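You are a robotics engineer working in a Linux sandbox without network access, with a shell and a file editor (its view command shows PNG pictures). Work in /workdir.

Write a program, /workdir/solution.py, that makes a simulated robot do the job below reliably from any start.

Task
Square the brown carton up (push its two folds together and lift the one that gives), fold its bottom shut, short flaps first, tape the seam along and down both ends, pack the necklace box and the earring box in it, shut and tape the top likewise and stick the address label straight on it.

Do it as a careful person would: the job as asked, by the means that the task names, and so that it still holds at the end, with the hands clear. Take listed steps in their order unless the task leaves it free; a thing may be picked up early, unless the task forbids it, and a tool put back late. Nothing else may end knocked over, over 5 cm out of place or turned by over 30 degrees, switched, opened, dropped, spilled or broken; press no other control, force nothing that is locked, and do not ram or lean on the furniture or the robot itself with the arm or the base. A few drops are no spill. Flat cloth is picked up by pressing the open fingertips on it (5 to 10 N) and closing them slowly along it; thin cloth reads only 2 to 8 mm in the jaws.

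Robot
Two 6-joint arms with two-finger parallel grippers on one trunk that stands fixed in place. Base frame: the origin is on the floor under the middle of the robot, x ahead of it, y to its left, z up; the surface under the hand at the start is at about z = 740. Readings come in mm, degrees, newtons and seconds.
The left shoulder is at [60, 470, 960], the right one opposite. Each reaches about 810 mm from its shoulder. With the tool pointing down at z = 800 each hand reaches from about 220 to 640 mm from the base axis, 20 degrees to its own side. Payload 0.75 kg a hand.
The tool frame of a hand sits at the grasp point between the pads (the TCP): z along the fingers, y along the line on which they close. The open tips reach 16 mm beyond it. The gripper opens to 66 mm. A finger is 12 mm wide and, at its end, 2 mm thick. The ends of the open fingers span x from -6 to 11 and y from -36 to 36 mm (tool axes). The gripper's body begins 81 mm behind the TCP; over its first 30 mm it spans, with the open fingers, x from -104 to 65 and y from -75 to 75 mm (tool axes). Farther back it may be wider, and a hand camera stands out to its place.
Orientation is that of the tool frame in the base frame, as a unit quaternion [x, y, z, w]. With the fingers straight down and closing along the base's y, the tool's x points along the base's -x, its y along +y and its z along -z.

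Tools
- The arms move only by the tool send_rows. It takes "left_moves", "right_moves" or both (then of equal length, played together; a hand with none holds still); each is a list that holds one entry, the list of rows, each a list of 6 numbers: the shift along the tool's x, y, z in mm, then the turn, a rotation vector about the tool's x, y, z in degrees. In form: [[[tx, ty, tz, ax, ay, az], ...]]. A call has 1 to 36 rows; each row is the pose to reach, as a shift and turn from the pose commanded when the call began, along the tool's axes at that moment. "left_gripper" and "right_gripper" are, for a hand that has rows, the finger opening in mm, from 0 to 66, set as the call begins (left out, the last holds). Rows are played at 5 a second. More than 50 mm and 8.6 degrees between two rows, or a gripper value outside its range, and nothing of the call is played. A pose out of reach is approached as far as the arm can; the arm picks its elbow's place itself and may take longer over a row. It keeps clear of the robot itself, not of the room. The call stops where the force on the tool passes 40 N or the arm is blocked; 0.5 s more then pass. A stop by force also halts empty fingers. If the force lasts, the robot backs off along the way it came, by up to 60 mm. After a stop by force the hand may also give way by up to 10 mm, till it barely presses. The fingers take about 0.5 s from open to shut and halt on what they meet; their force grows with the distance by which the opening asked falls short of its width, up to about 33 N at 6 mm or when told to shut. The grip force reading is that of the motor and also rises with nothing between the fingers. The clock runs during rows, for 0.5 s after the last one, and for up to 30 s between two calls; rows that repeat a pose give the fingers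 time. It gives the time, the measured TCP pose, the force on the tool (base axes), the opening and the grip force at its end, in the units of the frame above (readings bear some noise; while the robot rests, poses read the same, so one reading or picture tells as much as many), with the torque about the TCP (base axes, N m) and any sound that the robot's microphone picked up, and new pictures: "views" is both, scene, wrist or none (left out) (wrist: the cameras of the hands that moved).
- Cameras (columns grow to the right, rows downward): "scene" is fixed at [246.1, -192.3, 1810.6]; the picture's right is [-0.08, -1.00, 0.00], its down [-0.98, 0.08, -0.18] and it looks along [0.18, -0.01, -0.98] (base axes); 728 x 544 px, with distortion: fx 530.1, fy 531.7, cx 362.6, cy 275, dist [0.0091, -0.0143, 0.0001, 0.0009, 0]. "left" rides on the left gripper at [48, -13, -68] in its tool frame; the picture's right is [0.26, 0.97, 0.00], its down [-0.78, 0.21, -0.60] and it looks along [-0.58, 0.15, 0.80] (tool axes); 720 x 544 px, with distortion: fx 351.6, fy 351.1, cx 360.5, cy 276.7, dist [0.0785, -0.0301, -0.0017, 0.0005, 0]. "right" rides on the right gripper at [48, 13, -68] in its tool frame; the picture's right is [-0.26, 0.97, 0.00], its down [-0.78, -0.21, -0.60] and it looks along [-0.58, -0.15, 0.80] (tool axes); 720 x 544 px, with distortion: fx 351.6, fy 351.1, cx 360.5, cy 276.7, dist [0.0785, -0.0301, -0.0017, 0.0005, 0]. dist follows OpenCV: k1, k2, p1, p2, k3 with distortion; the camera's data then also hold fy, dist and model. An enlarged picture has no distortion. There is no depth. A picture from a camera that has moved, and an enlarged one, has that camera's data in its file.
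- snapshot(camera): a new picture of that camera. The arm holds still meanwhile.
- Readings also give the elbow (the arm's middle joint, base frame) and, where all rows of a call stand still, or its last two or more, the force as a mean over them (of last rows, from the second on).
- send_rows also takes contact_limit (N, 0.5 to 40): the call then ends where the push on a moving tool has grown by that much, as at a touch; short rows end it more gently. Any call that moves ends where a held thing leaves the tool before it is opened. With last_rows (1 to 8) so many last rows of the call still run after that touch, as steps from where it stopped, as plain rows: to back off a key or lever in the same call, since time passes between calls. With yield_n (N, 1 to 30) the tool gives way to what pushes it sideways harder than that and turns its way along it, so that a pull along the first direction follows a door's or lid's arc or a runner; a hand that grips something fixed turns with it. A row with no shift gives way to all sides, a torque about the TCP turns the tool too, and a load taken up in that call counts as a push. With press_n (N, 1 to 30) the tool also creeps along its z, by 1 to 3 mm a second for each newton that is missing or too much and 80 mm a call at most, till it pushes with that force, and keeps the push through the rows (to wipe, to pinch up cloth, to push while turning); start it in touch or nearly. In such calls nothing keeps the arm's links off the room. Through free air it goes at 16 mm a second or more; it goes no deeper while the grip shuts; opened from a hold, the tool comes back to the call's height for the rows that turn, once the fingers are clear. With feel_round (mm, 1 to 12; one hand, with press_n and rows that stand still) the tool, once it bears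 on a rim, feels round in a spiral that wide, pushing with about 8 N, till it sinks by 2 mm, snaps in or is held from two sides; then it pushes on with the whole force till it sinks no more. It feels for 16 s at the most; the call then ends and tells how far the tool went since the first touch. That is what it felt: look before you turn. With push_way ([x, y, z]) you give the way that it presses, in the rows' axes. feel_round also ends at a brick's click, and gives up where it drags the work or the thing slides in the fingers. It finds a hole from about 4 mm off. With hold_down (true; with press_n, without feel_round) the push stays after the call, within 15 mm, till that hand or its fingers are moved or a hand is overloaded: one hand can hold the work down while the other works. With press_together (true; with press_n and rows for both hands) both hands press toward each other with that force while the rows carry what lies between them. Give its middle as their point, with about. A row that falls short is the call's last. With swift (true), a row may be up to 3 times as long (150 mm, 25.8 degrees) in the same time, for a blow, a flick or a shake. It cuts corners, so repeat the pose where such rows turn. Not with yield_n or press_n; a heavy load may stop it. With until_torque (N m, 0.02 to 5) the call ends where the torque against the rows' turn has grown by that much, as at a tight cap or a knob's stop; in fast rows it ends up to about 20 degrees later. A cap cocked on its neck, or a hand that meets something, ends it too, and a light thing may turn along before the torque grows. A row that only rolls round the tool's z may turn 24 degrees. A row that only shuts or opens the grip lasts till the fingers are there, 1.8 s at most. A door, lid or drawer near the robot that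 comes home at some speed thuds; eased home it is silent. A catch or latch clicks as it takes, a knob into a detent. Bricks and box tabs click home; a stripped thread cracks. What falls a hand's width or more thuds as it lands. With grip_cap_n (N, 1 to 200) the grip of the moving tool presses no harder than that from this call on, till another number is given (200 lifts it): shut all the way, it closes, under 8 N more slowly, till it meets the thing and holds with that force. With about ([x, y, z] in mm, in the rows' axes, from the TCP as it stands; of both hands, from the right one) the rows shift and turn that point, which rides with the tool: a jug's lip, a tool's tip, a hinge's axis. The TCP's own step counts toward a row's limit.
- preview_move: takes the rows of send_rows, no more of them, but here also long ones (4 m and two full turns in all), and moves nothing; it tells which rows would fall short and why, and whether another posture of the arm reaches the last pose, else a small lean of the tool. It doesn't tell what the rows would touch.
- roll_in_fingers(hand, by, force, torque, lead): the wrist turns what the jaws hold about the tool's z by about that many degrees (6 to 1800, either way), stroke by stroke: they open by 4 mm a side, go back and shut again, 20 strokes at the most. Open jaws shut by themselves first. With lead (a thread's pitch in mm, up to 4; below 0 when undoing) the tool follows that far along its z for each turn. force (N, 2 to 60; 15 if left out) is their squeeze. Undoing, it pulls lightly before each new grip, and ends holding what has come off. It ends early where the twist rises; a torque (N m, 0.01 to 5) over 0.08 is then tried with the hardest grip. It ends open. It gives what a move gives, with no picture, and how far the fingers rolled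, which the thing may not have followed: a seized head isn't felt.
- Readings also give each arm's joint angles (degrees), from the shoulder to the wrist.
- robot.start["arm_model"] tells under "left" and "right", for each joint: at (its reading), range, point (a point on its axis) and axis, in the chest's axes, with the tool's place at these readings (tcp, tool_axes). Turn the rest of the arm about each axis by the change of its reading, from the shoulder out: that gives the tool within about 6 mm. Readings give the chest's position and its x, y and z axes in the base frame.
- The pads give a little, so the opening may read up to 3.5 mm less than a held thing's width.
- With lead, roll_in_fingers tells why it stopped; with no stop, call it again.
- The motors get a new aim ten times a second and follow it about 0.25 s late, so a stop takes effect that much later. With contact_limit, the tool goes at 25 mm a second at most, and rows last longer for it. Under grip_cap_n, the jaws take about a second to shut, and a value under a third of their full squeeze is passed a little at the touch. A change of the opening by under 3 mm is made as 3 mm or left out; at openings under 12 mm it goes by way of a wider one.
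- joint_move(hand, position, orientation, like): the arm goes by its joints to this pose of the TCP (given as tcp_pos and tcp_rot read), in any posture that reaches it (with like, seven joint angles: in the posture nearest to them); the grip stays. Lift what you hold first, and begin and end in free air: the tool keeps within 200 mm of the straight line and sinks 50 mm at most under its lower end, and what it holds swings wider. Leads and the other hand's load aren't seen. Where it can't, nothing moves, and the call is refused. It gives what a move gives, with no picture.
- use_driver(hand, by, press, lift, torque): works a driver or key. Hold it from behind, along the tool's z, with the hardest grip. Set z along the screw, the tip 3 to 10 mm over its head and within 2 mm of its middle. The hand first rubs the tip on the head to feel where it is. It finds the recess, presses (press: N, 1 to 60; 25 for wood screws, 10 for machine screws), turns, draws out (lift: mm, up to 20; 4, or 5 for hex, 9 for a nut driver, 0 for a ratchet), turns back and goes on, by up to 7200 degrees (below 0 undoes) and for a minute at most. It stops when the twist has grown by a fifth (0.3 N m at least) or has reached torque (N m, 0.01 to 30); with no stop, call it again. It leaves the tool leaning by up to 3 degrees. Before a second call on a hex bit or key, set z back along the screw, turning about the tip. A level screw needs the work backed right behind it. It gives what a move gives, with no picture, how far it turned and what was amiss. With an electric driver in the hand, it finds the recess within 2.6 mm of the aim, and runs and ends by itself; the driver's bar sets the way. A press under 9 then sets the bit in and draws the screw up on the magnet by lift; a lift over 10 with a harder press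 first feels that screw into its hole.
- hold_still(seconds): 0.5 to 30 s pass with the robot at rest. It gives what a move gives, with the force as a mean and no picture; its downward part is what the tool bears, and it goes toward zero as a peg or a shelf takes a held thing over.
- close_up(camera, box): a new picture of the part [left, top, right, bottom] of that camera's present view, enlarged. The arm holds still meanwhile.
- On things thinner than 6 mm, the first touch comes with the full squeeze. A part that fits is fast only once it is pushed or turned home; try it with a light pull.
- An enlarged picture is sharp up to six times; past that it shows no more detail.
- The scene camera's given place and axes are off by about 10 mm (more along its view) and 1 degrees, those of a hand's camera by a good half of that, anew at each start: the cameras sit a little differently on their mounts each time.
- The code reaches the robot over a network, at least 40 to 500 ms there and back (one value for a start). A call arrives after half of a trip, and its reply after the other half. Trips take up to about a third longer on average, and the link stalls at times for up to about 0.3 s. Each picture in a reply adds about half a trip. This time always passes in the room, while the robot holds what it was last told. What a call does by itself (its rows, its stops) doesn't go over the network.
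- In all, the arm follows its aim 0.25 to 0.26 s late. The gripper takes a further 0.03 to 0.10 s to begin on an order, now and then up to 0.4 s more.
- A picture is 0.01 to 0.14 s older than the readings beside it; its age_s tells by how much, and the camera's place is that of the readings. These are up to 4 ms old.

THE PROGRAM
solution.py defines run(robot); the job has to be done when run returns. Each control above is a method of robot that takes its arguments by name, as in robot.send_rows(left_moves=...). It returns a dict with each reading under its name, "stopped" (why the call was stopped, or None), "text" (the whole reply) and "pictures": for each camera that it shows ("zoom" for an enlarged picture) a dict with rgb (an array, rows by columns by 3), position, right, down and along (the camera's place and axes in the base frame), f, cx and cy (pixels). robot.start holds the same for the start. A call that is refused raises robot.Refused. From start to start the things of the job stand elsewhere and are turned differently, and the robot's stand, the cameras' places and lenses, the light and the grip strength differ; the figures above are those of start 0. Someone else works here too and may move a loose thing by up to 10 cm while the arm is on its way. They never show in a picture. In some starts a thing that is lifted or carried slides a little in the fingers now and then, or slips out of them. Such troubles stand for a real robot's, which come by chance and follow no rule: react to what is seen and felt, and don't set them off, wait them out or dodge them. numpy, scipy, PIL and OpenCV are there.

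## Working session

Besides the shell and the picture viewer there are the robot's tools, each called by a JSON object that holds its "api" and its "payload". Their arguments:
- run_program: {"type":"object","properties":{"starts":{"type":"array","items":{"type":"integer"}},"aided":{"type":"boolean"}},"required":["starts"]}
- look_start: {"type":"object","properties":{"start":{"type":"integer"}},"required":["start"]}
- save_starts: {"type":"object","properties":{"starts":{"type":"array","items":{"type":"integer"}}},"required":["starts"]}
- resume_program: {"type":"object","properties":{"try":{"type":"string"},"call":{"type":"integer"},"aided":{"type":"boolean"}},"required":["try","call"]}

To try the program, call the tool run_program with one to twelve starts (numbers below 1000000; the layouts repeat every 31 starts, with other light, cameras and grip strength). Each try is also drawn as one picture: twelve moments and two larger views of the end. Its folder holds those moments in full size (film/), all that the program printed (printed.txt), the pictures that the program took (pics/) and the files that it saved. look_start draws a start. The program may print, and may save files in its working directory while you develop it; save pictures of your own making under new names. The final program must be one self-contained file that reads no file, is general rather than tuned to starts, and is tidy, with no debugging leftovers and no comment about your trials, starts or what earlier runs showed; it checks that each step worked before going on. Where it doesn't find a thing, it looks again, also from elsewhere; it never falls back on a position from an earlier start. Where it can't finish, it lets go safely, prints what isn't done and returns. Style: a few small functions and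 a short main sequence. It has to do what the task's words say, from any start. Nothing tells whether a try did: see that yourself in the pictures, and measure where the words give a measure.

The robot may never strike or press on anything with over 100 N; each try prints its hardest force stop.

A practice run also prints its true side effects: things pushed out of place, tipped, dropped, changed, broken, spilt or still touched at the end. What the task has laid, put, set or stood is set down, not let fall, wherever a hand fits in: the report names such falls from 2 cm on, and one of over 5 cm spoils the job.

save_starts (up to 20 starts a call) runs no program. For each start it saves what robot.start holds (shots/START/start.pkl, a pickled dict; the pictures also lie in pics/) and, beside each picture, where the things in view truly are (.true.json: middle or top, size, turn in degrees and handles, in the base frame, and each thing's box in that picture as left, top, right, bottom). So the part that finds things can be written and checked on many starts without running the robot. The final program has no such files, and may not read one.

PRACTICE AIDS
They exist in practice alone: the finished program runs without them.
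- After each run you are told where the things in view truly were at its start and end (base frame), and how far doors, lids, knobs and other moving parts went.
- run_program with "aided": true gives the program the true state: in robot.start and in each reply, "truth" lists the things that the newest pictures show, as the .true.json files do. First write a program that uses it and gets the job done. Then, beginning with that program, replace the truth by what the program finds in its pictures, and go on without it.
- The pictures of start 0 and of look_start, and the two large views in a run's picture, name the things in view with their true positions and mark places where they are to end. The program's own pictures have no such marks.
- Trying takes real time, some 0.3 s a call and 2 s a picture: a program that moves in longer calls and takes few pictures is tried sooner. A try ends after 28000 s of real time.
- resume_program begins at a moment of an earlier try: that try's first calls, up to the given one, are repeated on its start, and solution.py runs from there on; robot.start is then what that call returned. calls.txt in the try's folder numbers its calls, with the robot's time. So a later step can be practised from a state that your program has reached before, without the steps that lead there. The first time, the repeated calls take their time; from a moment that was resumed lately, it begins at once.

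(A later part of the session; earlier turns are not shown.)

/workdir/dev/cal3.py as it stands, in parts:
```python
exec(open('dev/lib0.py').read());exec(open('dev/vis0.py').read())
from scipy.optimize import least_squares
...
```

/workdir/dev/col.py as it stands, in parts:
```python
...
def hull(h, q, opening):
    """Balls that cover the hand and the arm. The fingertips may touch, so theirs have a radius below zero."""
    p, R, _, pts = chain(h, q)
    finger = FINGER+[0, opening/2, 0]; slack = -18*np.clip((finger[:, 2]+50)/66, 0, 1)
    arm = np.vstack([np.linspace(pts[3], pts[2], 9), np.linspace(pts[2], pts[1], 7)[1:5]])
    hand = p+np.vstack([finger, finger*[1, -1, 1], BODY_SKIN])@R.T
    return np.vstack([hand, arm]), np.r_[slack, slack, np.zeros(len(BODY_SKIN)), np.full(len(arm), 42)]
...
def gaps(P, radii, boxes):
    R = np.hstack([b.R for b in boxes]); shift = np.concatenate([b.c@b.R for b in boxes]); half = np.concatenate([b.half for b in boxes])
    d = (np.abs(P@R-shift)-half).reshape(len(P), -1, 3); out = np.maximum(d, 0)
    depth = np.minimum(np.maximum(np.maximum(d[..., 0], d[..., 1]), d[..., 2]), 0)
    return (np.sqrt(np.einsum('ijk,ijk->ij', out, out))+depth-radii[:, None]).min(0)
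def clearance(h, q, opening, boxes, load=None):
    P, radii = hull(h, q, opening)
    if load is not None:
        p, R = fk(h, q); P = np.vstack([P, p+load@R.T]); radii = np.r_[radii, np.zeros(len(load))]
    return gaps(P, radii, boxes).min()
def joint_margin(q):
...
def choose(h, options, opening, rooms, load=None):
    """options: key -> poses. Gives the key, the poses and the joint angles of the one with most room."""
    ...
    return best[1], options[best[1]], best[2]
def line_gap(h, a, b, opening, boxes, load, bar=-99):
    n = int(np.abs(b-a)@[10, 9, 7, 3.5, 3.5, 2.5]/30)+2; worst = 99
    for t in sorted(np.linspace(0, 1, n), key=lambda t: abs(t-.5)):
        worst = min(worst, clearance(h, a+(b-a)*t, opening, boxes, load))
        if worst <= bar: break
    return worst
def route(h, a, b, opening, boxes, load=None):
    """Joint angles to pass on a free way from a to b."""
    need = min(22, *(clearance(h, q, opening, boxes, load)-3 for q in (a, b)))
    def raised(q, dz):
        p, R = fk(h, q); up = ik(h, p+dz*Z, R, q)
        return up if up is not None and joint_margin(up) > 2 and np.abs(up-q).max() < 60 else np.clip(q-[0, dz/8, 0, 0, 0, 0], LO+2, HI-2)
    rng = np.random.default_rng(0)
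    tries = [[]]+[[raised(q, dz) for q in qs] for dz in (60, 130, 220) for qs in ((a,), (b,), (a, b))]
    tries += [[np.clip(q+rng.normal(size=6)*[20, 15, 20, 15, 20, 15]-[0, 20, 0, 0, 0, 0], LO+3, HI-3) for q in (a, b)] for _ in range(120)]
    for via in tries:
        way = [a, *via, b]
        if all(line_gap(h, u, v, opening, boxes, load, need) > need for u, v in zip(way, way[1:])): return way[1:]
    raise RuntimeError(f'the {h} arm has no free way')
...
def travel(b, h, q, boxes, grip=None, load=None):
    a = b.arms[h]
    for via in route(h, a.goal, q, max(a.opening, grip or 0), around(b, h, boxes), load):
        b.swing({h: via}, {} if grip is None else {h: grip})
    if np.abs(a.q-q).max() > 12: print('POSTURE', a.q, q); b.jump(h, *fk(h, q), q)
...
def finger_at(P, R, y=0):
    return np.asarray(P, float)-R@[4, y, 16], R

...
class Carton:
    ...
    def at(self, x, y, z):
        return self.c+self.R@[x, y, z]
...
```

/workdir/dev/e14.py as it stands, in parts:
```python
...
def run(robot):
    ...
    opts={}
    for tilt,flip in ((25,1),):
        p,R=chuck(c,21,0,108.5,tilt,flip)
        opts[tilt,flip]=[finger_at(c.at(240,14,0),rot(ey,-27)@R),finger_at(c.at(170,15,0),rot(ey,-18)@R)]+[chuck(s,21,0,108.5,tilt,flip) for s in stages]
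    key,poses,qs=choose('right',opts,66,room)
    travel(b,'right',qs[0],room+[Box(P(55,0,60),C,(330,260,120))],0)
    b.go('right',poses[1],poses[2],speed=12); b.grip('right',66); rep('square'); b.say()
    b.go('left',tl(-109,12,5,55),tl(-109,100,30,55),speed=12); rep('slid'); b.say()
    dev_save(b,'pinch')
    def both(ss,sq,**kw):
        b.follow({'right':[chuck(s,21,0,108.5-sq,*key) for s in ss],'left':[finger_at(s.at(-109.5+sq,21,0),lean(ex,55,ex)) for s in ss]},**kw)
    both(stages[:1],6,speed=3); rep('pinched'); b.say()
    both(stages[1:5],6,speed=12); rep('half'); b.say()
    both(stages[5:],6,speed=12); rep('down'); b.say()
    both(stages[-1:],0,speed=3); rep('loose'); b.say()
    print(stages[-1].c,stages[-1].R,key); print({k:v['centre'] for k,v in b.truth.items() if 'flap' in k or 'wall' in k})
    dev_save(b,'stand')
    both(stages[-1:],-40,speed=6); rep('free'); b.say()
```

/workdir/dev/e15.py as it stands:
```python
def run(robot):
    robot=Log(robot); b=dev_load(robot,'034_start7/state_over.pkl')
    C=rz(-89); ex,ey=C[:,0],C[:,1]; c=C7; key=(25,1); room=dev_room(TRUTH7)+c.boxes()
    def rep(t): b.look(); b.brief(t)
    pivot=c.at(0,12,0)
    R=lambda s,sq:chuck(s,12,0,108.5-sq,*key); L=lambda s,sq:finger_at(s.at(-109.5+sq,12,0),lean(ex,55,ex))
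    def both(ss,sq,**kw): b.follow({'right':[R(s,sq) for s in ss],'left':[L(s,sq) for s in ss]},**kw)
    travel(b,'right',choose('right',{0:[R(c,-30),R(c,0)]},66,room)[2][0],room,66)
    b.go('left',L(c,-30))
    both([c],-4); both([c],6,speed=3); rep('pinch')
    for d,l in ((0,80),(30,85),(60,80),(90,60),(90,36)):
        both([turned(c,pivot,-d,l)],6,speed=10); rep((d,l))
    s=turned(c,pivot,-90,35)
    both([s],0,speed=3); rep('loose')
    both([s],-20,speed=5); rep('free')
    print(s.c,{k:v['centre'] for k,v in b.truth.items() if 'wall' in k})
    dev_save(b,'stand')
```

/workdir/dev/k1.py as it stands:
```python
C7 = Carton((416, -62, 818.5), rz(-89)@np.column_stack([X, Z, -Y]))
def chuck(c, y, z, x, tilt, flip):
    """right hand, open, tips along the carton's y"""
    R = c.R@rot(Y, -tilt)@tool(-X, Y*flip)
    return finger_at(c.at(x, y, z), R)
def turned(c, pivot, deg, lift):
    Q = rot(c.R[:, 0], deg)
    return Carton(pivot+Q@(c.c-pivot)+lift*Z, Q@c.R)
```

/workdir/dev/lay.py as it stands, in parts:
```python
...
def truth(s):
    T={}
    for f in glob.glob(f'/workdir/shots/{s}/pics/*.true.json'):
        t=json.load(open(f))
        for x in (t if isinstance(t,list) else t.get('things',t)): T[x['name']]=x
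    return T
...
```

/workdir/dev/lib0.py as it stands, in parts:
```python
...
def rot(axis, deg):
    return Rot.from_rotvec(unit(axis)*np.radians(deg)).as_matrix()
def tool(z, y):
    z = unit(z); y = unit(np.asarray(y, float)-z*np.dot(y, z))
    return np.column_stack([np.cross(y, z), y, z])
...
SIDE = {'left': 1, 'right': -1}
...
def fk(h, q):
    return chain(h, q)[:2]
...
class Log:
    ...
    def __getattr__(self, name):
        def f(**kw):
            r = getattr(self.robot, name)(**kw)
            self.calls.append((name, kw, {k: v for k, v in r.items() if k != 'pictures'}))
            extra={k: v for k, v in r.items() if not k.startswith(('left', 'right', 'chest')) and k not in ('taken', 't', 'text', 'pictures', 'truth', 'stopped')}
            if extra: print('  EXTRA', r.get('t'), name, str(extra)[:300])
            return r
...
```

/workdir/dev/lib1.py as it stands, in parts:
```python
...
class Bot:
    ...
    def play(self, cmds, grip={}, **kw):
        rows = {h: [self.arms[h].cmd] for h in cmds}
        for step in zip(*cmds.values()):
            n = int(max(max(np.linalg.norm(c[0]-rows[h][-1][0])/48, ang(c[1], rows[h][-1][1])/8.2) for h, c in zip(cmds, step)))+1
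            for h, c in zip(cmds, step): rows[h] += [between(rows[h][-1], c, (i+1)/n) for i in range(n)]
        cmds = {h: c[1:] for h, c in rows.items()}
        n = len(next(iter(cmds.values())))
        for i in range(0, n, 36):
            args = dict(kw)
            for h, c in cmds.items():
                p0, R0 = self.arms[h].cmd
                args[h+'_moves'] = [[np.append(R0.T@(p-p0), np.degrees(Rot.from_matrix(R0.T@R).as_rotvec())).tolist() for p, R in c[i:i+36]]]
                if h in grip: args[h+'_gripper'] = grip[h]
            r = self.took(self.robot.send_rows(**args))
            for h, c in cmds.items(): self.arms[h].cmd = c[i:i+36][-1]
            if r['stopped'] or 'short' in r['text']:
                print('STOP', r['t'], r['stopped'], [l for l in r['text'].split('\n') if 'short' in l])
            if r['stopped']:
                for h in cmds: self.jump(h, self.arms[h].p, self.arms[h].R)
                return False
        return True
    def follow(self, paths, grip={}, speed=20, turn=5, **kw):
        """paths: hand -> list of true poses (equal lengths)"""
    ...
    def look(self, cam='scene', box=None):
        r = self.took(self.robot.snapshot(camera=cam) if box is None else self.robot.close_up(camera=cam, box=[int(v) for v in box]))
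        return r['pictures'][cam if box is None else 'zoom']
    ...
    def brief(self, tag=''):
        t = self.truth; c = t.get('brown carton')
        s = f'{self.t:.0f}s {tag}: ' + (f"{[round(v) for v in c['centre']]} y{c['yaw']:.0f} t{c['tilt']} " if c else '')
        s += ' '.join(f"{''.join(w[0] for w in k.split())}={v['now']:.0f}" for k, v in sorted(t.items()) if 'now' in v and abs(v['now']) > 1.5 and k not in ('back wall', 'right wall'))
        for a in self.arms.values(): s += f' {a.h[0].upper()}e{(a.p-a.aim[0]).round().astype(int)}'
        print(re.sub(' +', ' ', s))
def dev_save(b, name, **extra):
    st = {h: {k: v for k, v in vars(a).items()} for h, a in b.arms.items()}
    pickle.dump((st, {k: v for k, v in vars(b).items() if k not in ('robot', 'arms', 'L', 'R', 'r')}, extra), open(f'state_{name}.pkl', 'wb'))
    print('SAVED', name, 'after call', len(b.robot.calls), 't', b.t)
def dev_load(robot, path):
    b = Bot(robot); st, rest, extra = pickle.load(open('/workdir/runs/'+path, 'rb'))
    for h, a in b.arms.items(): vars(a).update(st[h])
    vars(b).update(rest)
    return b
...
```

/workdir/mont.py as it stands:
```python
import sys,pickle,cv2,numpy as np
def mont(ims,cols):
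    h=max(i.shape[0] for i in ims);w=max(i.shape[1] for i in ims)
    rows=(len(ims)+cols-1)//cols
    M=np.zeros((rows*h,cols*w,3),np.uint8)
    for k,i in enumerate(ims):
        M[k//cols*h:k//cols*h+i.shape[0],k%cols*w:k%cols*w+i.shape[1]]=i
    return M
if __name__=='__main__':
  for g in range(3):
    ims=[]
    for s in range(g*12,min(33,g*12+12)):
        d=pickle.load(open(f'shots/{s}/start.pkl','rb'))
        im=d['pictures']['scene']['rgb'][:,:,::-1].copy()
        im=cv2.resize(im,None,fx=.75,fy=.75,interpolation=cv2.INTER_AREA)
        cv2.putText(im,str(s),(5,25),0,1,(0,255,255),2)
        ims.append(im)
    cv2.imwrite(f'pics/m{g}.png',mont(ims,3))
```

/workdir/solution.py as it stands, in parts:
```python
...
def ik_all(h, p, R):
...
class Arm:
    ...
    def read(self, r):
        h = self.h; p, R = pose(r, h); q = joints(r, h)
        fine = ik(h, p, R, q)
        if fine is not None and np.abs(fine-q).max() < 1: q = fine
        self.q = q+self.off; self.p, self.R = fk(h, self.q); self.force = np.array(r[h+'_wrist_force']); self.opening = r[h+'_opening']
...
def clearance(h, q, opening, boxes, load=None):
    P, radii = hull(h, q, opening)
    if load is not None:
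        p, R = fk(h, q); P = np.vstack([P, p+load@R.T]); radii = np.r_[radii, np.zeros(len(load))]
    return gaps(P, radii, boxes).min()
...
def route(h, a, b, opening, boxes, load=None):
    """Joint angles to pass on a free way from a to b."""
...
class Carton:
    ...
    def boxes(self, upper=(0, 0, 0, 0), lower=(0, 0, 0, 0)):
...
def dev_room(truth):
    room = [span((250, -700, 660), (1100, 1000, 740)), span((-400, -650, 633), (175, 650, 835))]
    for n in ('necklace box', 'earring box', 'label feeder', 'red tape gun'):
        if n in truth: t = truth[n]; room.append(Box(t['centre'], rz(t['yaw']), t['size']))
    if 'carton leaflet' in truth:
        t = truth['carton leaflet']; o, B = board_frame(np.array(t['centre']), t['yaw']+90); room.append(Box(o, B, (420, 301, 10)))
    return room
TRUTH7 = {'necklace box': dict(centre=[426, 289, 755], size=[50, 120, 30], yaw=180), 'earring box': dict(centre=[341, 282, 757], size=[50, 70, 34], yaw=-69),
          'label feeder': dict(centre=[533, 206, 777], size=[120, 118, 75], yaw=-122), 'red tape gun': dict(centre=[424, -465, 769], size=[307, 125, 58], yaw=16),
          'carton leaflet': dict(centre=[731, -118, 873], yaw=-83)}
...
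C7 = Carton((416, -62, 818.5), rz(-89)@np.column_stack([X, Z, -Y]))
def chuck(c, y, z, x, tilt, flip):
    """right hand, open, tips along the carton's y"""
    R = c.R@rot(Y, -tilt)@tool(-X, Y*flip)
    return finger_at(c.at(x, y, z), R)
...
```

{"api": "resume_program", "payload": {"try": "034_start7", "call": 87, "aided": true}}

```text
start 7: the program crashed; ended at 233 s after 9 calls; force stops 0; side effects: carton right is still touched; carton left is still touched; picture: runs/035_start7/film.png
truly, at the start (base frame, mm): brown carton middle [415.0, -60.0, 742.0], turned -89.0 degrees; necklace box middle [366.0, 119.0, 755.0], turned -120.0 degrees; brown carton inside top [371.0, -61.0, 818.0], turned -89.0 degrees; earring box middle [341.0, 282.0, 757.0], turned -69.0 degrees; address label middle [501.0, 226.0, 815.0], turned -122.0 degrees; label feeder middle [533.0, 206.0, 777.0], turned -122.0 degrees; brown carton left bottom flap middle [330.0, -32.0, 748.0], turned to 0.0 degrees (shut 90.0, open 0.0); brown carton front bottom flap middle [327.0, -62.0, 742.0], turned to 0.0 degrees (shut 90.0, open 0.0); brown carton left wall middle [415.0, -30.0, 748.0], turned to 2.0 degrees (shut 90.0, open 0.0); brown carton back bottom flap middle [330.0, -212.0, 751.0], turned to 0.0 degrees (shut 90.0, open 0.0); brown carton back wall middle [419.0, -210.0, 751.0], turned to 178.0 degrees (shut 90.0, open 0.0); brown carton left top flap middle [500.0, -28.0, 748.0], turned to 0.0 degrees (shut 90.0, open 0.0); brown carton front top flap middle [504.0, -58.0, 742.0], turned to 0.0 degrees (shut 90.0, open 0.0); brown carton back top flap middle [508.0, -208.0, 751.0], turned to 0.0 degrees (shut 90.0, open 0.0); duster middle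 [336.0, 502.0, 760.0], its own corners [[322.0, 521.0, 741.0], [285.0, 430.0, 746.0], [390.0, 440.0, 741.0], [392.0, 612.0, 741.0]], 18% lying open
truly, at the end (base frame, mm): brown carton middle [381.0, -59.0, 837.0], turned -88.0 degrees; necklace box middle [426.0, 289.0, 755.0], turned 180.0 degrees; earring box middle [341.0, 282.0, 757.0], turned -69.0 degrees; address label middle [501.0, 226.0, 815.0], turned -122.0 degrees; brown carton right wall middle [423.0, -166.0, 905.0], turned to 88.4 degrees (shut 90.0, open 0.0); brown carton left wall middle [416.0, 48.0, 902.0], turned to 88.4 degrees (shut 90.0, open 0.0); brown carton left bottom flap middle [343.0, 46.0, 944.0], turned to 0.0 degrees (shut 90.0, open 0.0); brown carton right bottom flap middle [349.0, -167.0, 947.0], turned to -0.0 degrees (shut 90.0, open 0.0); brown carton right top flap middle [496.0, -164.0, 862.0], turned to -0.0 degrees (shut 90.0, open 0.0); brown carton back wall middle [458.0, -59.0, 969.0], turned to 91.6 degrees (shut 90.0, open 0.0); brown carton back bottom flap middle [381.0, -60.0, 1014.0], turned to 0.0 degrees (shut 90.0, open 0.0); brown carton back top flap middle [535.0, -57.0, 925.0], turned to 0.0 degrees (shut 90.0, open 0.0); brown carton front bottom flap middle [304.0, -61.0, 881.0], turned to 0.1 degrees (shut 90.0, open 0.0); brown carton front top flap middle [457.0, -57.0, 792.0], turned to 0.0 degrees (shut 90.0, open 0.0); label feeder middle [533.0, 206.0, 777.0], turned -122.0 degrees; red tape gun middle [424.0, -465.0, 769.0], turned 16.0 degrees
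truly, parts that move: brown carton left bottom flap turns from 90 (shut) to 0 (open) degrees: 0 at the start, 0 to 0 on the way, 0 at the end; brown carton front bottom flap turns from 90 (shut) to 0 (open) degrees: 0 at the start, 0 to 0.1 on the way, 0.1 at the end; brown carton left wall turns from 90 (shut) to 0 (open) degrees: 2 at the start, 2 to 135 on the way, 88.4 at the end; brown carton back bottom flap turns from 90 (shut) to 0 (open) degrees: 0 at the start, 0 to 0 on the way, 0 at the end; brown carton back wall turns from 90 (shut) to 0 (open) degrees: 178 at the start, 45 to 178 on the way, 91.6 at the end; brown carton left top flap turns from 90 (shut) to 0 (open) degrees: 0 at the start, 0 to 1.8 on the way, 1.3 at the end; brown carton front top flap turns from 90 (shut) to 0 (open) degrees: 0 at the start, 0 to 0 on the way, 0 at the end; brown carton back top flap turns from 90 (shut) to 0 (open) degrees: 0 at the start, 0 to 0 on the way, 0 at the end
   choose right 0 score -3 [ 14.  45. 129. -52. -87.  94.] [ 20.  45. 128. -46. -85.  95.]
227s pinch: [424, -60, 742] y-88 t0 lw=90 Le[ 4 8 -5] Re[ 6 -9 -1]
230s (0, 80): [424, -59, 821] y-88 t0 lw=90 Le[ 6 9 -6] Re[ 8 -9 -1]
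232s (30, 85): [381, -59, 837] y-88 t30 lw=88 Le[ 7 8 -6] Re[ 7 -9 -2]
Traceback (most recent call last):
  File "solution.py", line 511, in run
    both([turned(c,pivot,-d,l)],6,speed=10); rep((d,l))
    ~~~~^^^^^^^^^^^^^^^^^^^^^^^^^^^^^^^^^^^
  File "solution.py", line 506, in both
    def both(ss,sq,**kw): b.follow({'right':[R(s,sq) for s in ss],'left':[L(s,sq) for s in ss]},**kw)
                          ~~~~~~~~^^^^^^^^^^^^^^^^^^^^^^^^^^^^^^^^^^^^^^^^^^^^^^^^^^^^^^^^^^^^^^^^^^^
  File "solution.py", line 185, in follow
    if q is None or (q < LO).any() or (q > HI).any(): raise RuntimeError(f'{h} cannot reach {p} {q}')
                                                      ^^^^^^^^^^^^^^^^^^^^^^^^^^^^^^^^^^^^^^^^^^^^^^^
RuntimeError: right cannot reach [ 416.3 -180.7  913.8] [  19.    18.6  125.1  -75.7  -54.5 -179.2]
```

```bash
cd /workdir; sed -i "s/{0:\[R(c,-30),R(c,0)\]},66,room)/{0:[R(c,-30),R(c,0)]+[R(turned(c,pivot,-d,80),0) for d in (30,60,90)]},66,dev_room(TRUTH7))/" dev/e15.py; ./mk k1 e15
```

```text
(no output)
```

{"api": "resume_program", "payload": {"try": "034_start7", "call": 87, "aided": true}}

```text
start 7: the program ran to its end; ended at 250 s after 24 calls; force stops 3, the hardest at 40 N; side effects: carton left bottom is still touched; picture: runs/036_start7/film.png
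truly, at the start (base frame, mm): brown carton middle [415.0, -60.0, 742.0], turned -89.0 degrees; necklace box middle [366.0, 119.0, 755.0], turned -120.0 degrees; brown carton inside top [371.0, -61.0, 818.0], turned -89.0 degrees; earring box middle [341.0, 282.0, 757.0], turned -69.0 degrees; address label middle [501.0, 226.0, 815.0], turned -122.0 degrees; label feeder middle [533.0, 206.0, 777.0], turned -122.0 degrees; brown carton left bottom flap middle [330.0, -32.0, 748.0], turned to 0.0 degrees (shut 90.0, open 0.0); brown carton front bottom flap middle [327.0, -62.0, 742.0], turned to 0.0 degrees (shut 90.0, open 0.0); brown carton left wall middle [415.0, -30.0, 748.0], turned to 2.0 degrees (shut 90.0, open 0.0); brown carton back bottom flap middle [330.0, -212.0, 751.0], turned to 0.0 degrees (shut 90.0, open 0.0); brown carton back wall middle [419.0, -210.0, 751.0], turned to 178.0 degrees (shut 90.0, open 0.0); brown carton left top flap middle [500.0, -28.0, 748.0], turned to 0.0 degrees (shut 90.0, open 0.0); brown carton front top flap middle [504.0, -58.0, 742.0], turned to 0.0 degrees (shut 90.0, open 0.0); brown carton back top flap middle [508.0, -208.0, 751.0], turned to 0.0 degrees (shut 90.0, open 0.0); duster middle [336.0, 502.0, 760.0], its own corners [[322.0, 521.0, 741.0], [285.0, 430.0, 746.0], [390.0, 440.0, 741.0], [392.0, 612.0, 741.0]], 18% lying open
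truly, at the end (base frame, mm): brown carton middle [491.0, -77.0, 742.0], turned -97.0 degrees; necklace box middle [426.0, 289.0, 755.0], turned 180.0 degrees; earring box middle [341.0, 282.0, 757.0], turned -69.0 degrees; address label middle [501.0, 226.0, 815.0], turned -122.0 degrees; brown carton right bottom flap middle [394.0, -159.0, 817.0], turned to 0.8 degrees (shut 90.0, open 0.0); brown carton left bottom flap middle [421.0, 55.0, 817.0], turned to -3.3 degrees (shut 90.0, open 0.0); brown carton right wall middle [478.0, -170.0, 818.0], turned to 99.7 degrees (shut 90.0, open 0.0); brown carton back bottom flap middle [404.0, -40.0, 893.0], turned to -0.4 degrees (shut 90.0, open 0.0); brown carton left wall middle [505.0, 42.0, 818.0], turned to 99.7 degrees (shut 90.0, open 0.0); brown carton back wall middle [493.0, -51.0, 894.0], turned to 80.3 degrees (shut 90.0, open 0.0); brown carton right top flap middle [562.0, -181.0, 819.0], turned to -0.0 degrees (shut 90.0, open 0.0); brown carton front bottom flap middle [403.0, -65.0, 742.0], turned to 0.8 degrees (shut 90.0, open 0.0); brown carton left top flap middle [589.0, 31.0, 819.0], turned to 1.2 degrees (shut 90.0, open 0.0); brown carton back top flap middle [581.0, -62.0, 895.0], turned to 0.0 degrees (shut 90.0, open 0.0); label feeder middle [533.0, 206.0, 777.0], turned -122.0 degrees; brown carton front top flap middle [579.0, -88.0, 746.0], turned to 3.7 degrees (shut 90.0, open 0.0)
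truly, parts that move: brown carton left bottom flap turns from 90 (shut) to 0 (open) degrees: 0 at the start, -3.3 to 7.2 on the way, -3.3 at the end; brown carton front bottom flap turns from 90 (shut) to 0 (open) degrees: 0 at the start, -0.1 to 0.8 on the way, 0.8 at the end; brown carton left wall turns from 90 (shut) to 0 (open) degrees: 2 at the start, 2 to 135 on the way, 99.7 at the end; brown carton back bottom flap turns from 90 (shut) to 0 (open) degrees: 0 at the start, -1.3 to 1.1 on the way, -0.4 at the end; brown carton back wall turns from 90 (shut) to 0 (open) degrees: 178 at the start, 45 to 178 on the way, 80.3 at the end; brown carton left top flap turns from 90 (shut) to 0 (open) degrees: 0 at the start, 0 to 1.3 on the way, 1.2 at the end; brown carton front top flap turns from 90 (shut) to 0 (open) degrees: 0 at the start, 0 to 5.1 on the way, 3.7 at the end; brown carton back top flap turns from 90 (shut) to 0 (open) degrees: 0 at the start, 0 to 0 on the way, 0 at the end
 is now the measured one []
  EXTRA 222.2 joint_move {'stops so far': '1, the hardest at 40 N'}
  EXTRA 224.1 send_rows {'stops so far': '1, the hardest at 40 N'}
  EXTRA 225.8 send_rows {'stops so far': '2, the hardest at 40 N', 'stopped in row 3 (right hand)': 'the force on the tool passed its limit at 40 N (the readings are from after the stop); the commanded pose is now the measured one'}
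STOP 225.8 stopped in row 3 (right hand): the force on the tool passed its limit at 40 N (the readings are from after the stop); the commanded pose is now the measured one []
  EXTRA 226.8 joint_move {'stops so far': '2, the hardest at 40 N'}
  EXTRA 227.8 joint_move {'stops so far': '2, the hardest at 40 N'}
  EXTRA 231.7 send_rows {'stops so far': '3, the hardest at 40 N', 'stopped in row 16 (right hand)': 'the force on the tool passed its limit at 40 N (the readings are from after the stop); the commanded pose is now the measured one'}
STOP 231.7 stopped in row 16 (right hand): the force on the tool passed its limit at 40 N (the readings are from after the stop); the commanded pose is now the measured one []
  EXTRA 232.6 joint_move {'stops so far': '3, the hardest at 40 N'}
  EXTRA 233.6 joint_move {'stops so far': '3, the hardest at 40 N'}
234s pinch: [506, -153, 742] y-87 t0 lw=134 rbf=2 Le[0 0 0] Re[0 0 0]
  EXTRA 236.6 send_rows {'stops so far': '3, the hardest at 40 N'}
237s (0, 80): [500, -99, 760] y-90 t10 lbf=2 lw=116 rbf=3 Le[ 0 2 -2] Re[ 1 -1 1]
  EXTRA 239.0 send_rows {'stops so far': '3, the hardest at 40 N'}
239s (30, 85): [492, -83, 761] y-94 t10 lbf=5 lw=108 Le[ 1 1 -1] Re[ 1 -2 -1]
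  EXTRA 241.3 send_rows {'stops so far': '3, the hardest at 40 N'}
241s (60, 80): [491, -78, 752] y-98 t5 lbf=7 lw=97 Le[ 0 0 -1] Re[ 2 -1 1]
  EXTRA 243.6 send_rows {'stops so far': '3, the hardest at 40 N'}
244s (90, 60): [490, -76, 743] y-97 t1 ftf=4 lw=93 Le[0 0 2] Re[ 4 1 11]
  EXTRA 245.4 send_rows {'stops so far': '3, the hardest at 40 N'}
245s (90, 36): [490, -77, 742] y-97 t0 ftf=5 lbf=2 lw=92 Le[ 1 -2 21] Re[12 -2 32]
  EXTRA 247.2 send_rows {'stops so far': '3, the hardest at 40 N'}
247s loose: [491, -77, 742] y-97 t0 ftf=5 lw=92 Le[ 1 -7 23] Re[12 4 33]
  EXTRA 249.4 send_rows {'stops so far': '3, the hardest at 40 N'}
249s free: [491, -77, 742] y-97 t1 ftf=4 lbf=-3 lw=100 Le[ 3 -5 20] Re[ 3 1 12]
[404.  -62.2 865.5] {'right wall': [478.0, -170.0, 818.0], 'left wall': [505.0, 42.0, 818.0], 'back wall': [493.0, -51.0, 894.0]}
SAVED stand after call 24 t 249.4
```

```bash
cd /workdir; head -5 runs/036_start7/printed.txt | cut -c1-250; python3 - <<'E'
exec(open('/workdir/solution.py').read())
st,rest,_=pickle.load(open('runs/034_start7/state_over.pkl','rb')); print(st['right']['goal'],st['right']['opening'],st['left']['goal'])
c=C7; room=dev_room(TRUTH7)+c.boxes(); a=st['right']['goal']
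q=ik_all('right',*chuck(c,12,0,138.5,25,1))[0]; print(q, clearance('right',a,66,room), clearance('right',q,66,room))
w=route('right',a,q,66,room); print(w)
for u,v in zip([a]+w,w): print([round(clearance('right',u+(v-u)*t,66,room)) for t in np.linspace(0,1,15)])
import glob
from mont import mont
fs=sorted(glob.glob('runs/036_start7/film/*.png'))[0:4]; print(fs)
cv2.imwrite('pics/a.png',mont([cv2.imread(f) for f in fs],2))
E
```

```text
   choose right 0 score -12 [ 14.  45. 129. 128.  87. -86.] [ 16.  22. 114.  82.  62.  49.]
  EXTRA 221.1 send_rows {'stops so far': '1, the hardest at 40 N', 'stopped in row 21 (right hand)': 'the force on the tool passed its limit at 40 N (the readings are from after the stop); the commanded pose is now the measured one'}
STOP 221.1 stopped in row 21 (right hand): the force on the tool passed its limit at 40 N (the readings are from after the stop); the commanded pose is now the measured one []
  EXTRA 222.2 joint_move {'stops so far': '1, the hardest at 40 N'}
  EXTRA 224.1 send_rows {'stops so far': '1, the hardest at 40 N'}
[34.1 10.7 95.5 25.8 60.8 22.9] 66.0 [ 26.5  14.6 118.5  60.8  42.8 162.3]
[ 14.5  45.2 129.4 128.3  86.6 -85.7] 73.6032325738357 -0.733803195963425
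[array([ 14.5,  45.2, 129.4, 128.3,  86.6, -85.7])]
[74, 49, 29, 16, 11, 9, 9, 8, 7, 8, 11, 12, 15, 15, -1]
['runs/036_start7/film/00_216s.png', 'runs/036_start7/film/01_216s.png', 'runs/036_start7/film/02_228s.png', 'runs/036_start7/film/03_234s.png']
```

View /workdir/pics/a.png

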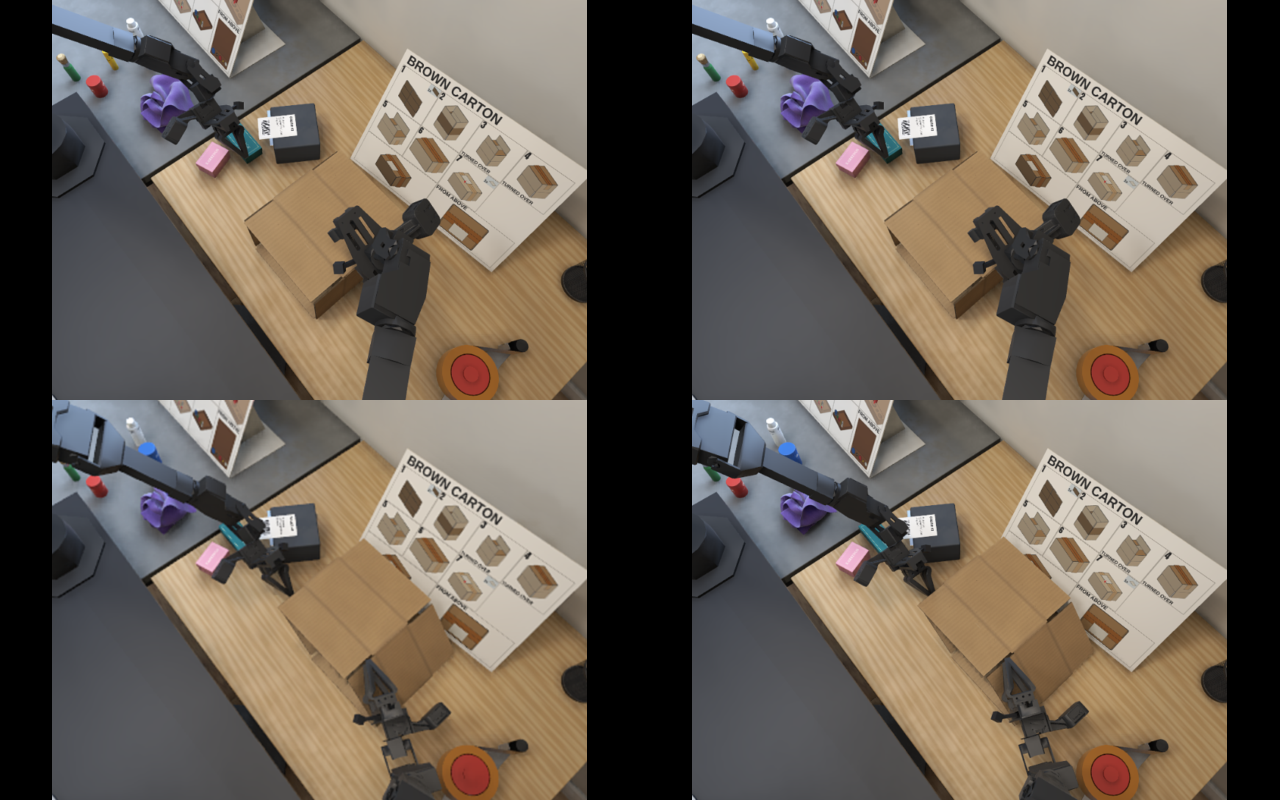

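```bash
cd /workdir; python3 - <<'E'
s=open('dev/col.py').read()
s=s.replace('''def clearance(h, q, opening, boxes, load=None):
    P, radii = hull(h, q, opening)
    if load is not None:
        p, R = fk(h, q); P = np.vstack([P, p+load@R.T]); radii = np.r_[radii, np.zeros(len(load))]
    return gaps(P, radii, boxes).min()''','''def clearances(h, q, opening, boxes, load=None, touch=False):
    P, radii = hull(h, q, opening)
    if load is not None:
        p, R = fk(h, q); P = np.vstack([P, p+load@R.T]); radii = np.r_[radii, np.zeros(len(load))]
    return gaps(P, radii if touch else np.maximum(radii, 0), boxes)
def clearance(h, q, opening, boxes, load=None):
    return clearances(h, q, opening, boxes, load, True).min()''')
a=s.index('def line_gap'); e=s.index('    def raised')
s=s[:a]+'''def line_free(h, a, b, opening, boxes, load, need):
    n = int(np.abs(b-a)@[10, 9, 7, 3.5, 3.5, 2.5]/30)+2
    return all((clearances(h, a+(b-a)*t, opening, boxes, load) > need).all() for t in sorted(np.linspace(0, 1, n), key=lambda t: abs(t-.5)))
def route(h, a, b, opening, boxes, load=None):
    """Joint angles to pass on a free way from a to b."""
    need = np.minimum(25, np.minimum(*(clearances(h, q, opening, boxes, load) for q in (a, b)))-3)
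'''+s[e:]
s=s.replace("line_gap(h, u, v, opening, boxes, load, need) > need for","line_free(h, u, v, opening, boxes, load, need) for")
open('dev/col.py','w').write(s)
s=open('dev/lib0.py').read()
s=s.replace("not in ('taken', 't',","not in ('stops so far', 'taken', 't',").replace("not k.startswith(('left',","not k.startswith(('stopped', 'left',")
open('dev/lib0.py','w').write(s)
s=open('dev/lib1.py').read()
s=s.replace("print('STOP', r['t'], r['stopped'],","print('STOP', r['t'], str(r['stopped'])[:70],")
open('dev/lib1.py','w').write(s)
E
./mk k1 e15
```

```text
(no output)
```

{"api": "resume_program", "payload": {"try": "034_start7", "call": 87, "aided": true}}

```text
start 7: the program ran to its end; ended at 245 s after 21 calls; force stops 0; side effects: carton back top is still touched; picture: runs/037_start7/film.png
truly, at the start (base frame, mm): brown carton middle [415.0, -60.0, 742.0], turned -89.0 degrees; necklace box middle [366.0, 119.0, 755.0], turned -120.0 degrees; brown carton inside top [371.0, -61.0, 818.0], turned -89.0 degrees; earring box middle [341.0, 282.0, 757.0], turned -69.0 degrees; address label middle [501.0, 226.0, 815.0], turned -122.0 degrees; label feeder middle [533.0, 206.0, 777.0], turned -122.0 degrees; brown carton left bottom flap middle [330.0, -32.0, 748.0], turned to 0.0 degrees (shut 90.0, open 0.0); brown carton front bottom flap middle [327.0, -62.0, 742.0], turned to 0.0 degrees (shut 90.0, open 0.0); brown carton left wall middle [415.0, -30.0, 748.0], turned to 2.0 degrees (shut 90.0, open 0.0); brown carton back bottom flap middle [330.0, -212.0, 751.0], turned to 0.0 degrees (shut 90.0, open 0.0); brown carton back wall middle [419.0, -210.0, 751.0], turned to 178.0 degrees (shut 90.0, open 0.0); brown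 carton left top flap middle [500.0, -28.0, 748.0], turned to 0.0 degrees (shut 90.0, open 0.0); brown carton front top flap middle [504.0, -58.0, 742.0], turned to 0.0 degrees (shut 90.0, open 0.0); brown carton back top flap middle [508.0, -208.0, 751.0], turned to 0.0 degrees (shut 90.0, open 0.0); duster middle [336.0, 502.0, 760.0], its own corners [[322.0, 521.0, 741.0], [285.0, 430.0, 746.0], [390.0, 440.0, 741.0], [392.0, 612.0, 741.0]], 18% lying open
truly, at the end (base frame, mm): brown carton middle [364.0, 12.0, 746.0], turned -70.0 degrees; necklace box middle [426.0, 289.0, 755.0], turned 180.0 degrees; earring box middle [341.0, 282.0, 757.0], turned -69.0 degrees; address label middle [501.0, 226.0, 815.0], turned -122.0 degrees; brown carton back top flap middle [466.0, 28.0, 889.0], turned to 2.3 degrees (shut 90.0, open 0.0); brown carton back wall middle [383.0, -3.0, 898.0], turned to 98.1 degrees (shut 90.0, open 0.0); brown carton left top flap middle [416.0, 133.0, 815.0], turned to 1.2 degrees (shut 90.0, open 0.0); brown carton right wall middle [410.0, -96.0, 822.0], turned to 81.9 degrees (shut 90.0, open 0.0); brown carton left wall middle [336.0, 105.0, 822.0], turned to 81.9 degrees (shut 90.0, open 0.0); brown carton right bottom flap middle [331.0, -125.0, 828.0], turned to 0.0 degrees (shut 90.0, open 0.0); brown carton back bottom flap middle [300.0, -34.0, 905.0], turned to 0.2 degrees (shut 90.0, open 0.0); brown carton right top flap middle [490.0, -66.0, 814.0], turned to -0.0 degrees (shut 90.0, open 0.0); brown carton left bottom flap middle [257.0, 75.0, 829.0], turned to 0.0 degrees (shut 90.0, open 0.0); label feeder middle [533.0, 206.0, 777.0], turned -122.0 degrees; brown carton front bottom flap middle [281.0, -18.0, 754.0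], turned to 1.0 degrees (shut 90.0, open 0.0); red tape gun middle [424.0, -465.0, 769.0], turned 16.0 degrees
truly, parts that move: brown carton left bottom flap turns from 90 (shut) to 0 (open) degrees: 0 at the start, 0 to 0 on the way, 0 at the end; brown carton front bottom flap turns from 90 (shut) to 0 (open) degrees: 0 at the start, 0 to 1 on the way, 1 at the end; brown carton left wall turns from 90 (shut) to 0 (open) degrees: 2 at the start, 2 to 92 on the way, 81.9 at the end; brown carton back bottom flap turns from 90 (shut) to 0 (open) degrees: 0 at the start, 0 to 0.2 on the way, 0.2 at the end; brown carton back wall turns from 90 (shut) to 0 (open) degrees: 178 at the start, 88 to 178 on the way, 98.1 at the end; brown carton left top flap turns from 90 (shut) to 0 (open) degrees: 0 at the start, 0 to 1.3 on the way, 1.2 at the end; brown carton front top flap turns from 90 (shut) to 0 (open) degrees: 0 at the start, 0 to 1.1 on the way, 1.1 at the end; brown carton back top flap turns from 90 (shut) to 0 (open) degrees: 0 at the start, 0 to 2.3 on the way, 2.3 at the end
   choose right 0 score -12 [ 14.  45. 129. 128.  87. -86.] [ 16.  22. 114.  82.  62.  49.]
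229s pinch: [424, -60, 742] y-88 t0 lw=90 Le[ 4 7 -5] Re[ 5 -10 -3]
232s (0, 80): [426, -58, 822] y-88 t2 lw=88 Le[ 6 9 -9] Re[ 8 -8 0]
234s (30, 85): [382, -58, 836] y-88 t30 lw=87 Le[ 6 9 -7] Re[ 7 -9 -2]
237s (60, 80): [364, 12, 742] y-70 t0 lw=75 Le[-1 0 -1] Re[1 0 0]
239s (90, 60): [364, 12, 742] y-70 t0 lw=75 Le[ 1 -2 1] Re[ 0 -1 -1]
241s (90, 36): [364, 12, 742] y-70 t0 lw=72 Le[ 3 -8 22] Re[ 1 0 -1]
243s loose: [364, 12, 743] y-70 t2 btf=2 lw=74 Le[ 6 -7 24] Re[ 0 0 -3]
245s free: [364, 12, 746] y-70 t5 btf=2 lw=82 Le[ 7 -6 27] Re[1 0 1]
[404.  -62.2 865.5] {'back wall': [383.0, -3.0, 898.0], 'right wall': [410.0, -96.0, 822.0], 'left wall': [336.0, 105.0, 822.0]}
SAVED stand after call 21 t 244.9
```

```bash
cd /workdir; grep -n "" runs/037_start7/calls.txt | sed -n '88,97p'; python3 - <<'E'
s=open('/workdir/dev/e15.py').read()
s=s[:s.index("    for d,l in")]+'''    dev_save(b,'pinch')
    s=turned(c,pivot,0,25); both([s],6,speed=8); rep('up')
    for sq in (4,2,1,0,-1,-2,-3):
        both([s],sq,speed=3); rep(sq); print('     ',b.L.force,b.R.force)
'''
open('/workdir/dev/e17.py','w').write(s)
E
./mk k1 e17
```

```text
88:88 218.1 s send_rows
89:89 222.7 s send_rows
90:90 224.7 s send_rows
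91:91 226.7 s send_rows
92:92 227.9 s send_rows
93:93 229.4 s send_rows
94:94 229.7 s snapshot
95:95 232.1 s send_rows
96:96 232.4 s snapshot
97:97 234.5 s send_rows
```

{"api": "resume_program", "payload": {"try": "034_start7", "call": 87, "aided": true}}

```text
start 7: the program ran to its end; ended at 242 s after 23 calls; force stops 0; side effects: none; picture: runs/038_start7/film.png
truly, at the start (base frame, mm): brown carton middle [415.0, -60.0, 742.0], turned -89.0 degrees; necklace box middle [366.0, 119.0, 755.0], turned -120.0 degrees; brown carton inside top [371.0, -61.0, 818.0], turned -89.0 degrees; earring box middle [341.0, 282.0, 757.0], turned -69.0 degrees; address label middle [501.0, 226.0, 815.0], turned -122.0 degrees; label feeder middle [533.0, 206.0, 777.0], turned -122.0 degrees; brown carton left bottom flap middle [330.0, -32.0, 748.0], turned to 0.0 degrees (shut 90.0, open 0.0); brown carton front bottom flap middle [327.0, -62.0, 742.0], turned to 0.0 degrees (shut 90.0, open 0.0); brown carton left wall middle [415.0, -30.0, 748.0], turned to 2.0 degrees (shut 90.0, open 0.0); brown carton back bottom flap middle [330.0, -212.0, 751.0], turned to 0.0 degrees (shut 90.0, open 0.0); brown carton back wall middle [419.0, -210.0, 751.0], turned to 178.0 degrees (shut 90.0, open 0.0); brown carton left top flap middle [500.0, -28.0, 748.0], turned to 0.0 degrees (shut 90.0, open 0.0); brown carton front top flap middle [504.0, -58.0, 742.0], turned to 0.0 degrees (shut 90.0, open 0.0); brown carton back top flap middle [508.0, -208.0, 751.0], turned to 0.0 degrees (shut 90.0, open 0.0); duster middle [336.0, 502.0, 760.0], its own corners [[322.0, 521.0, 741.0], [285.0, 430.0, 746.0], [390.0, 440.0, 741.0], [392.0, 612.0,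 741.0]], 18% lying open
truly, at the end (base frame, mm): brown carton middle [422.0, -54.0, 742.0], turned -90.0 degrees; necklace box middle [426.0, 289.0, 755.0], turned 180.0 degrees; earring box middle [341.0, 282.0, 757.0], turned -69.0 degrees; address label middle [501.0, 226.0, 815.0], turned -122.0 degrees; brown carton right wall middle [423.0, -164.0, 819.0], turned to 87.5 degrees (shut 90.0, open 0.0); brown carton left wall middle [422.0, 50.0, 819.0], turned to 87.5 degrees (shut 90.0, open 0.0); brown carton left bottom flap middle [337.0, 50.0, 819.0], turned to 0.0 degrees (shut 90.0, open 0.0); brown carton right bottom flap middle [338.0, -164.0, 819.0], turned to -0.0 degrees (shut 90.0, open 0.0); brown carton right top flap middle [508.0, -163.0, 819.0], turned to -0.0 degrees (shut 90.0, open 0.0); brown carton left top flap middle [507.0, 50.0, 819.0], turned to 1.3 degrees (shut 90.0, open 0.0); brown carton back wall middle [422.0, -60.0, 896.0], turned to 92.5 degrees (shut 90.0, open 0.0); brown carton back bottom flap middle [333.0, -60.0, 895.0], turned to 0.1 degrees (shut 90.0, open 0.0); brown carton back top flap middle [511.0, -59.0, 896.0], turned to 0.0 degrees (shut 90.0, open 0.0); brown carton front bottom flap middle [333.0, -54.0, 742.0], turned to 0.1 degrees (shut 90.0, open 0.0); brown carton front top flap middle [511.0, -53.0, 742.0], turned to 0.5 degrees (shut 90.0, open 0.0); label feeder middle [533.0, 206.0, 777.0], turned -122.0 degrees
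truly, parts that move: brown carton left bottom flap turns from 90 (shut) to 0 (open) degrees: 0 at the start, 0 to 0 on the way, 0 at the end; brown carton front bottom flap turns from 90 (shut) to 0 (open) degrees: 0 at the start, 0 to 0.1 on the way, 0.1 at the end; brown carton left wall turns from 90 (shut) to 0 (open) degrees: 2 at the start, 2 to 92 on the way, 87.5 at the end; brown carton back bottom flap turns from 90 (shut) to 0 (open) degrees: 0 at the start, 0 to 0.1 on the way, 0.1 at the end; brown carton back wall turns from 90 (shut) to 0 (open) degrees: 178 at the start, 88 to 178 on the way, 92.5 at the end; brown carton left top flap turns from 90 (shut) to 0 (open) degrees: 0 at the start, 0 to 1.3 on the way, 1.3 at the end; brown carton front top flap turns from 90 (shut) to 0 (open) degrees: 0 at the start, 0 to 0.5 on the way, 0.5 at the end; brown carton back top flap turns from 90 (shut) to 0 (open) degrees: 0 at the start, 0 to 0 on the way, 0 at the end
   choose right 0 score -12 [ 14.  45. 129. 128.  87. -86.] [ 16.  22. 114.  82.  62.  49.]
230s pinch: [423, -60, 742] y-88 t0 lw=90 Le[ 4 7 -5] Re[ 5 -10 -3]
SAVED pinch after call 7 t 229.6
232s up: [425, -59, 766] y-88 t1 lw=89 Le[ 6 8 -8] Re[ 8 -9 -2]
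233s 4: [424, -59, 767] y-88 t0 lw=90 Le[ 6 6 -5] Re[ 6 -7 -2]
      [12.1 -1.7 -8.8] [  6.1  -2.8 -11.4]
234s 2: [423, -59, 756] y-89 t7 lw=83 Le[ 5 4 -3] Re[ 4 -4 0]
      [ 7.6 -2.8 -7. ] [  7.   -1.3 -10.3]
235s 1: [423, -60, 756] y-89 t8 lw=83 Le[ 5 3 -1] Re[ 3 -3 0]
      [12.5 -6.6 -7.7] [  6.3   0.  -10.9]
237s 0: [423, -60, 756] y-89 t8 lw=83 Le[ 5 2 -1] Re[ 3 -3 0]
      [11.9 -5.7 -7.1] [ 5.9  1.  -9.6]
238s -1: [422, -60, 755] y-90 t7 lw=83 Le[4 1 1] Re[ 1 -2 0]
      [12.2 -7.6 -7.4] [  7.2   2.4 -12. ]
240s -2: [422, -60, 752] y-90 t6 lw=85 Le[3 0 0] Re[ 1 -1 0]
      [12.6 -9.3 -6.2] [ 4.2  3.1 -9.3]
241s -3: [422, -54, 743] y-90 t0 lw=87 Le[3 0 1] Re[ 1 -2 0]
      [11.  -9.4 -7.1] [  5.4   2.5 -10.7]
```

```bash
cd /workdir; cat >> dev/k1.py <<'E'
def jaw(c, h, y, z, squeeze, tilt, flip):
    """open hand against an end wall, tips along the carton's y, wrist toward +z by tilt"""
    s = SIDE[h]
    return finger_at(c.at(-s*(108.5-squeeze), y, z), c.R@rot(Y, s*tilt)@tool(s*X, Y*flip))
E
cat > dev/e15.py <<'E'
def run(robot):
    robot=Log(robot); b=dev_load(robot,'034_start7/state_over.pkl')
    c=C7; room=dev_room(TRUTH7)+c.boxes(); keys={}
    def rep(t): b.look(); b.brief(t)
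    pivot=c.at(0,15,0)
    def both(ss,sq,**kw): b.follow({h:[jaw(s,h,15,0,sq,*keys[h]) for s in ss] for h in SIDE},**kw)
    for h in SIDE:
        opts={(t,f):[jaw(c,h,15,0,-20,t,f)]+[jaw(turned(c,pivot,-d,l),h,15,0,0,t,f) for d,l in ((0,0),(30,80),(60,80),(90,35))] for t in (15,25,35) for f in (1,-1)}
        keys[h],_,qs=choose(h,opts,66,dev_room(TRUTH7)); travel(b,h,qs[0],room,66)
    both([c],-4); both([c],5,speed=3); rep('pinch')
    for d,l in ((0,80),(30,85),(60,80),(90,60),(90,34)):
        both([turned(c,pivot,-d,l)],5,speed=10); rep((d,l))
    s=turned(c,pivot,-90,33)
    both([s],-2,speed=3); rep('loose')
    both([s],-20,speed=5); rep('free')
    print(s.c,{k:v['centre'] for k,v in b.truth.items() if 'wall' in k})
    dev_save(b,'stand')
E
./mk k1 e15
```

```text
(no output)
```

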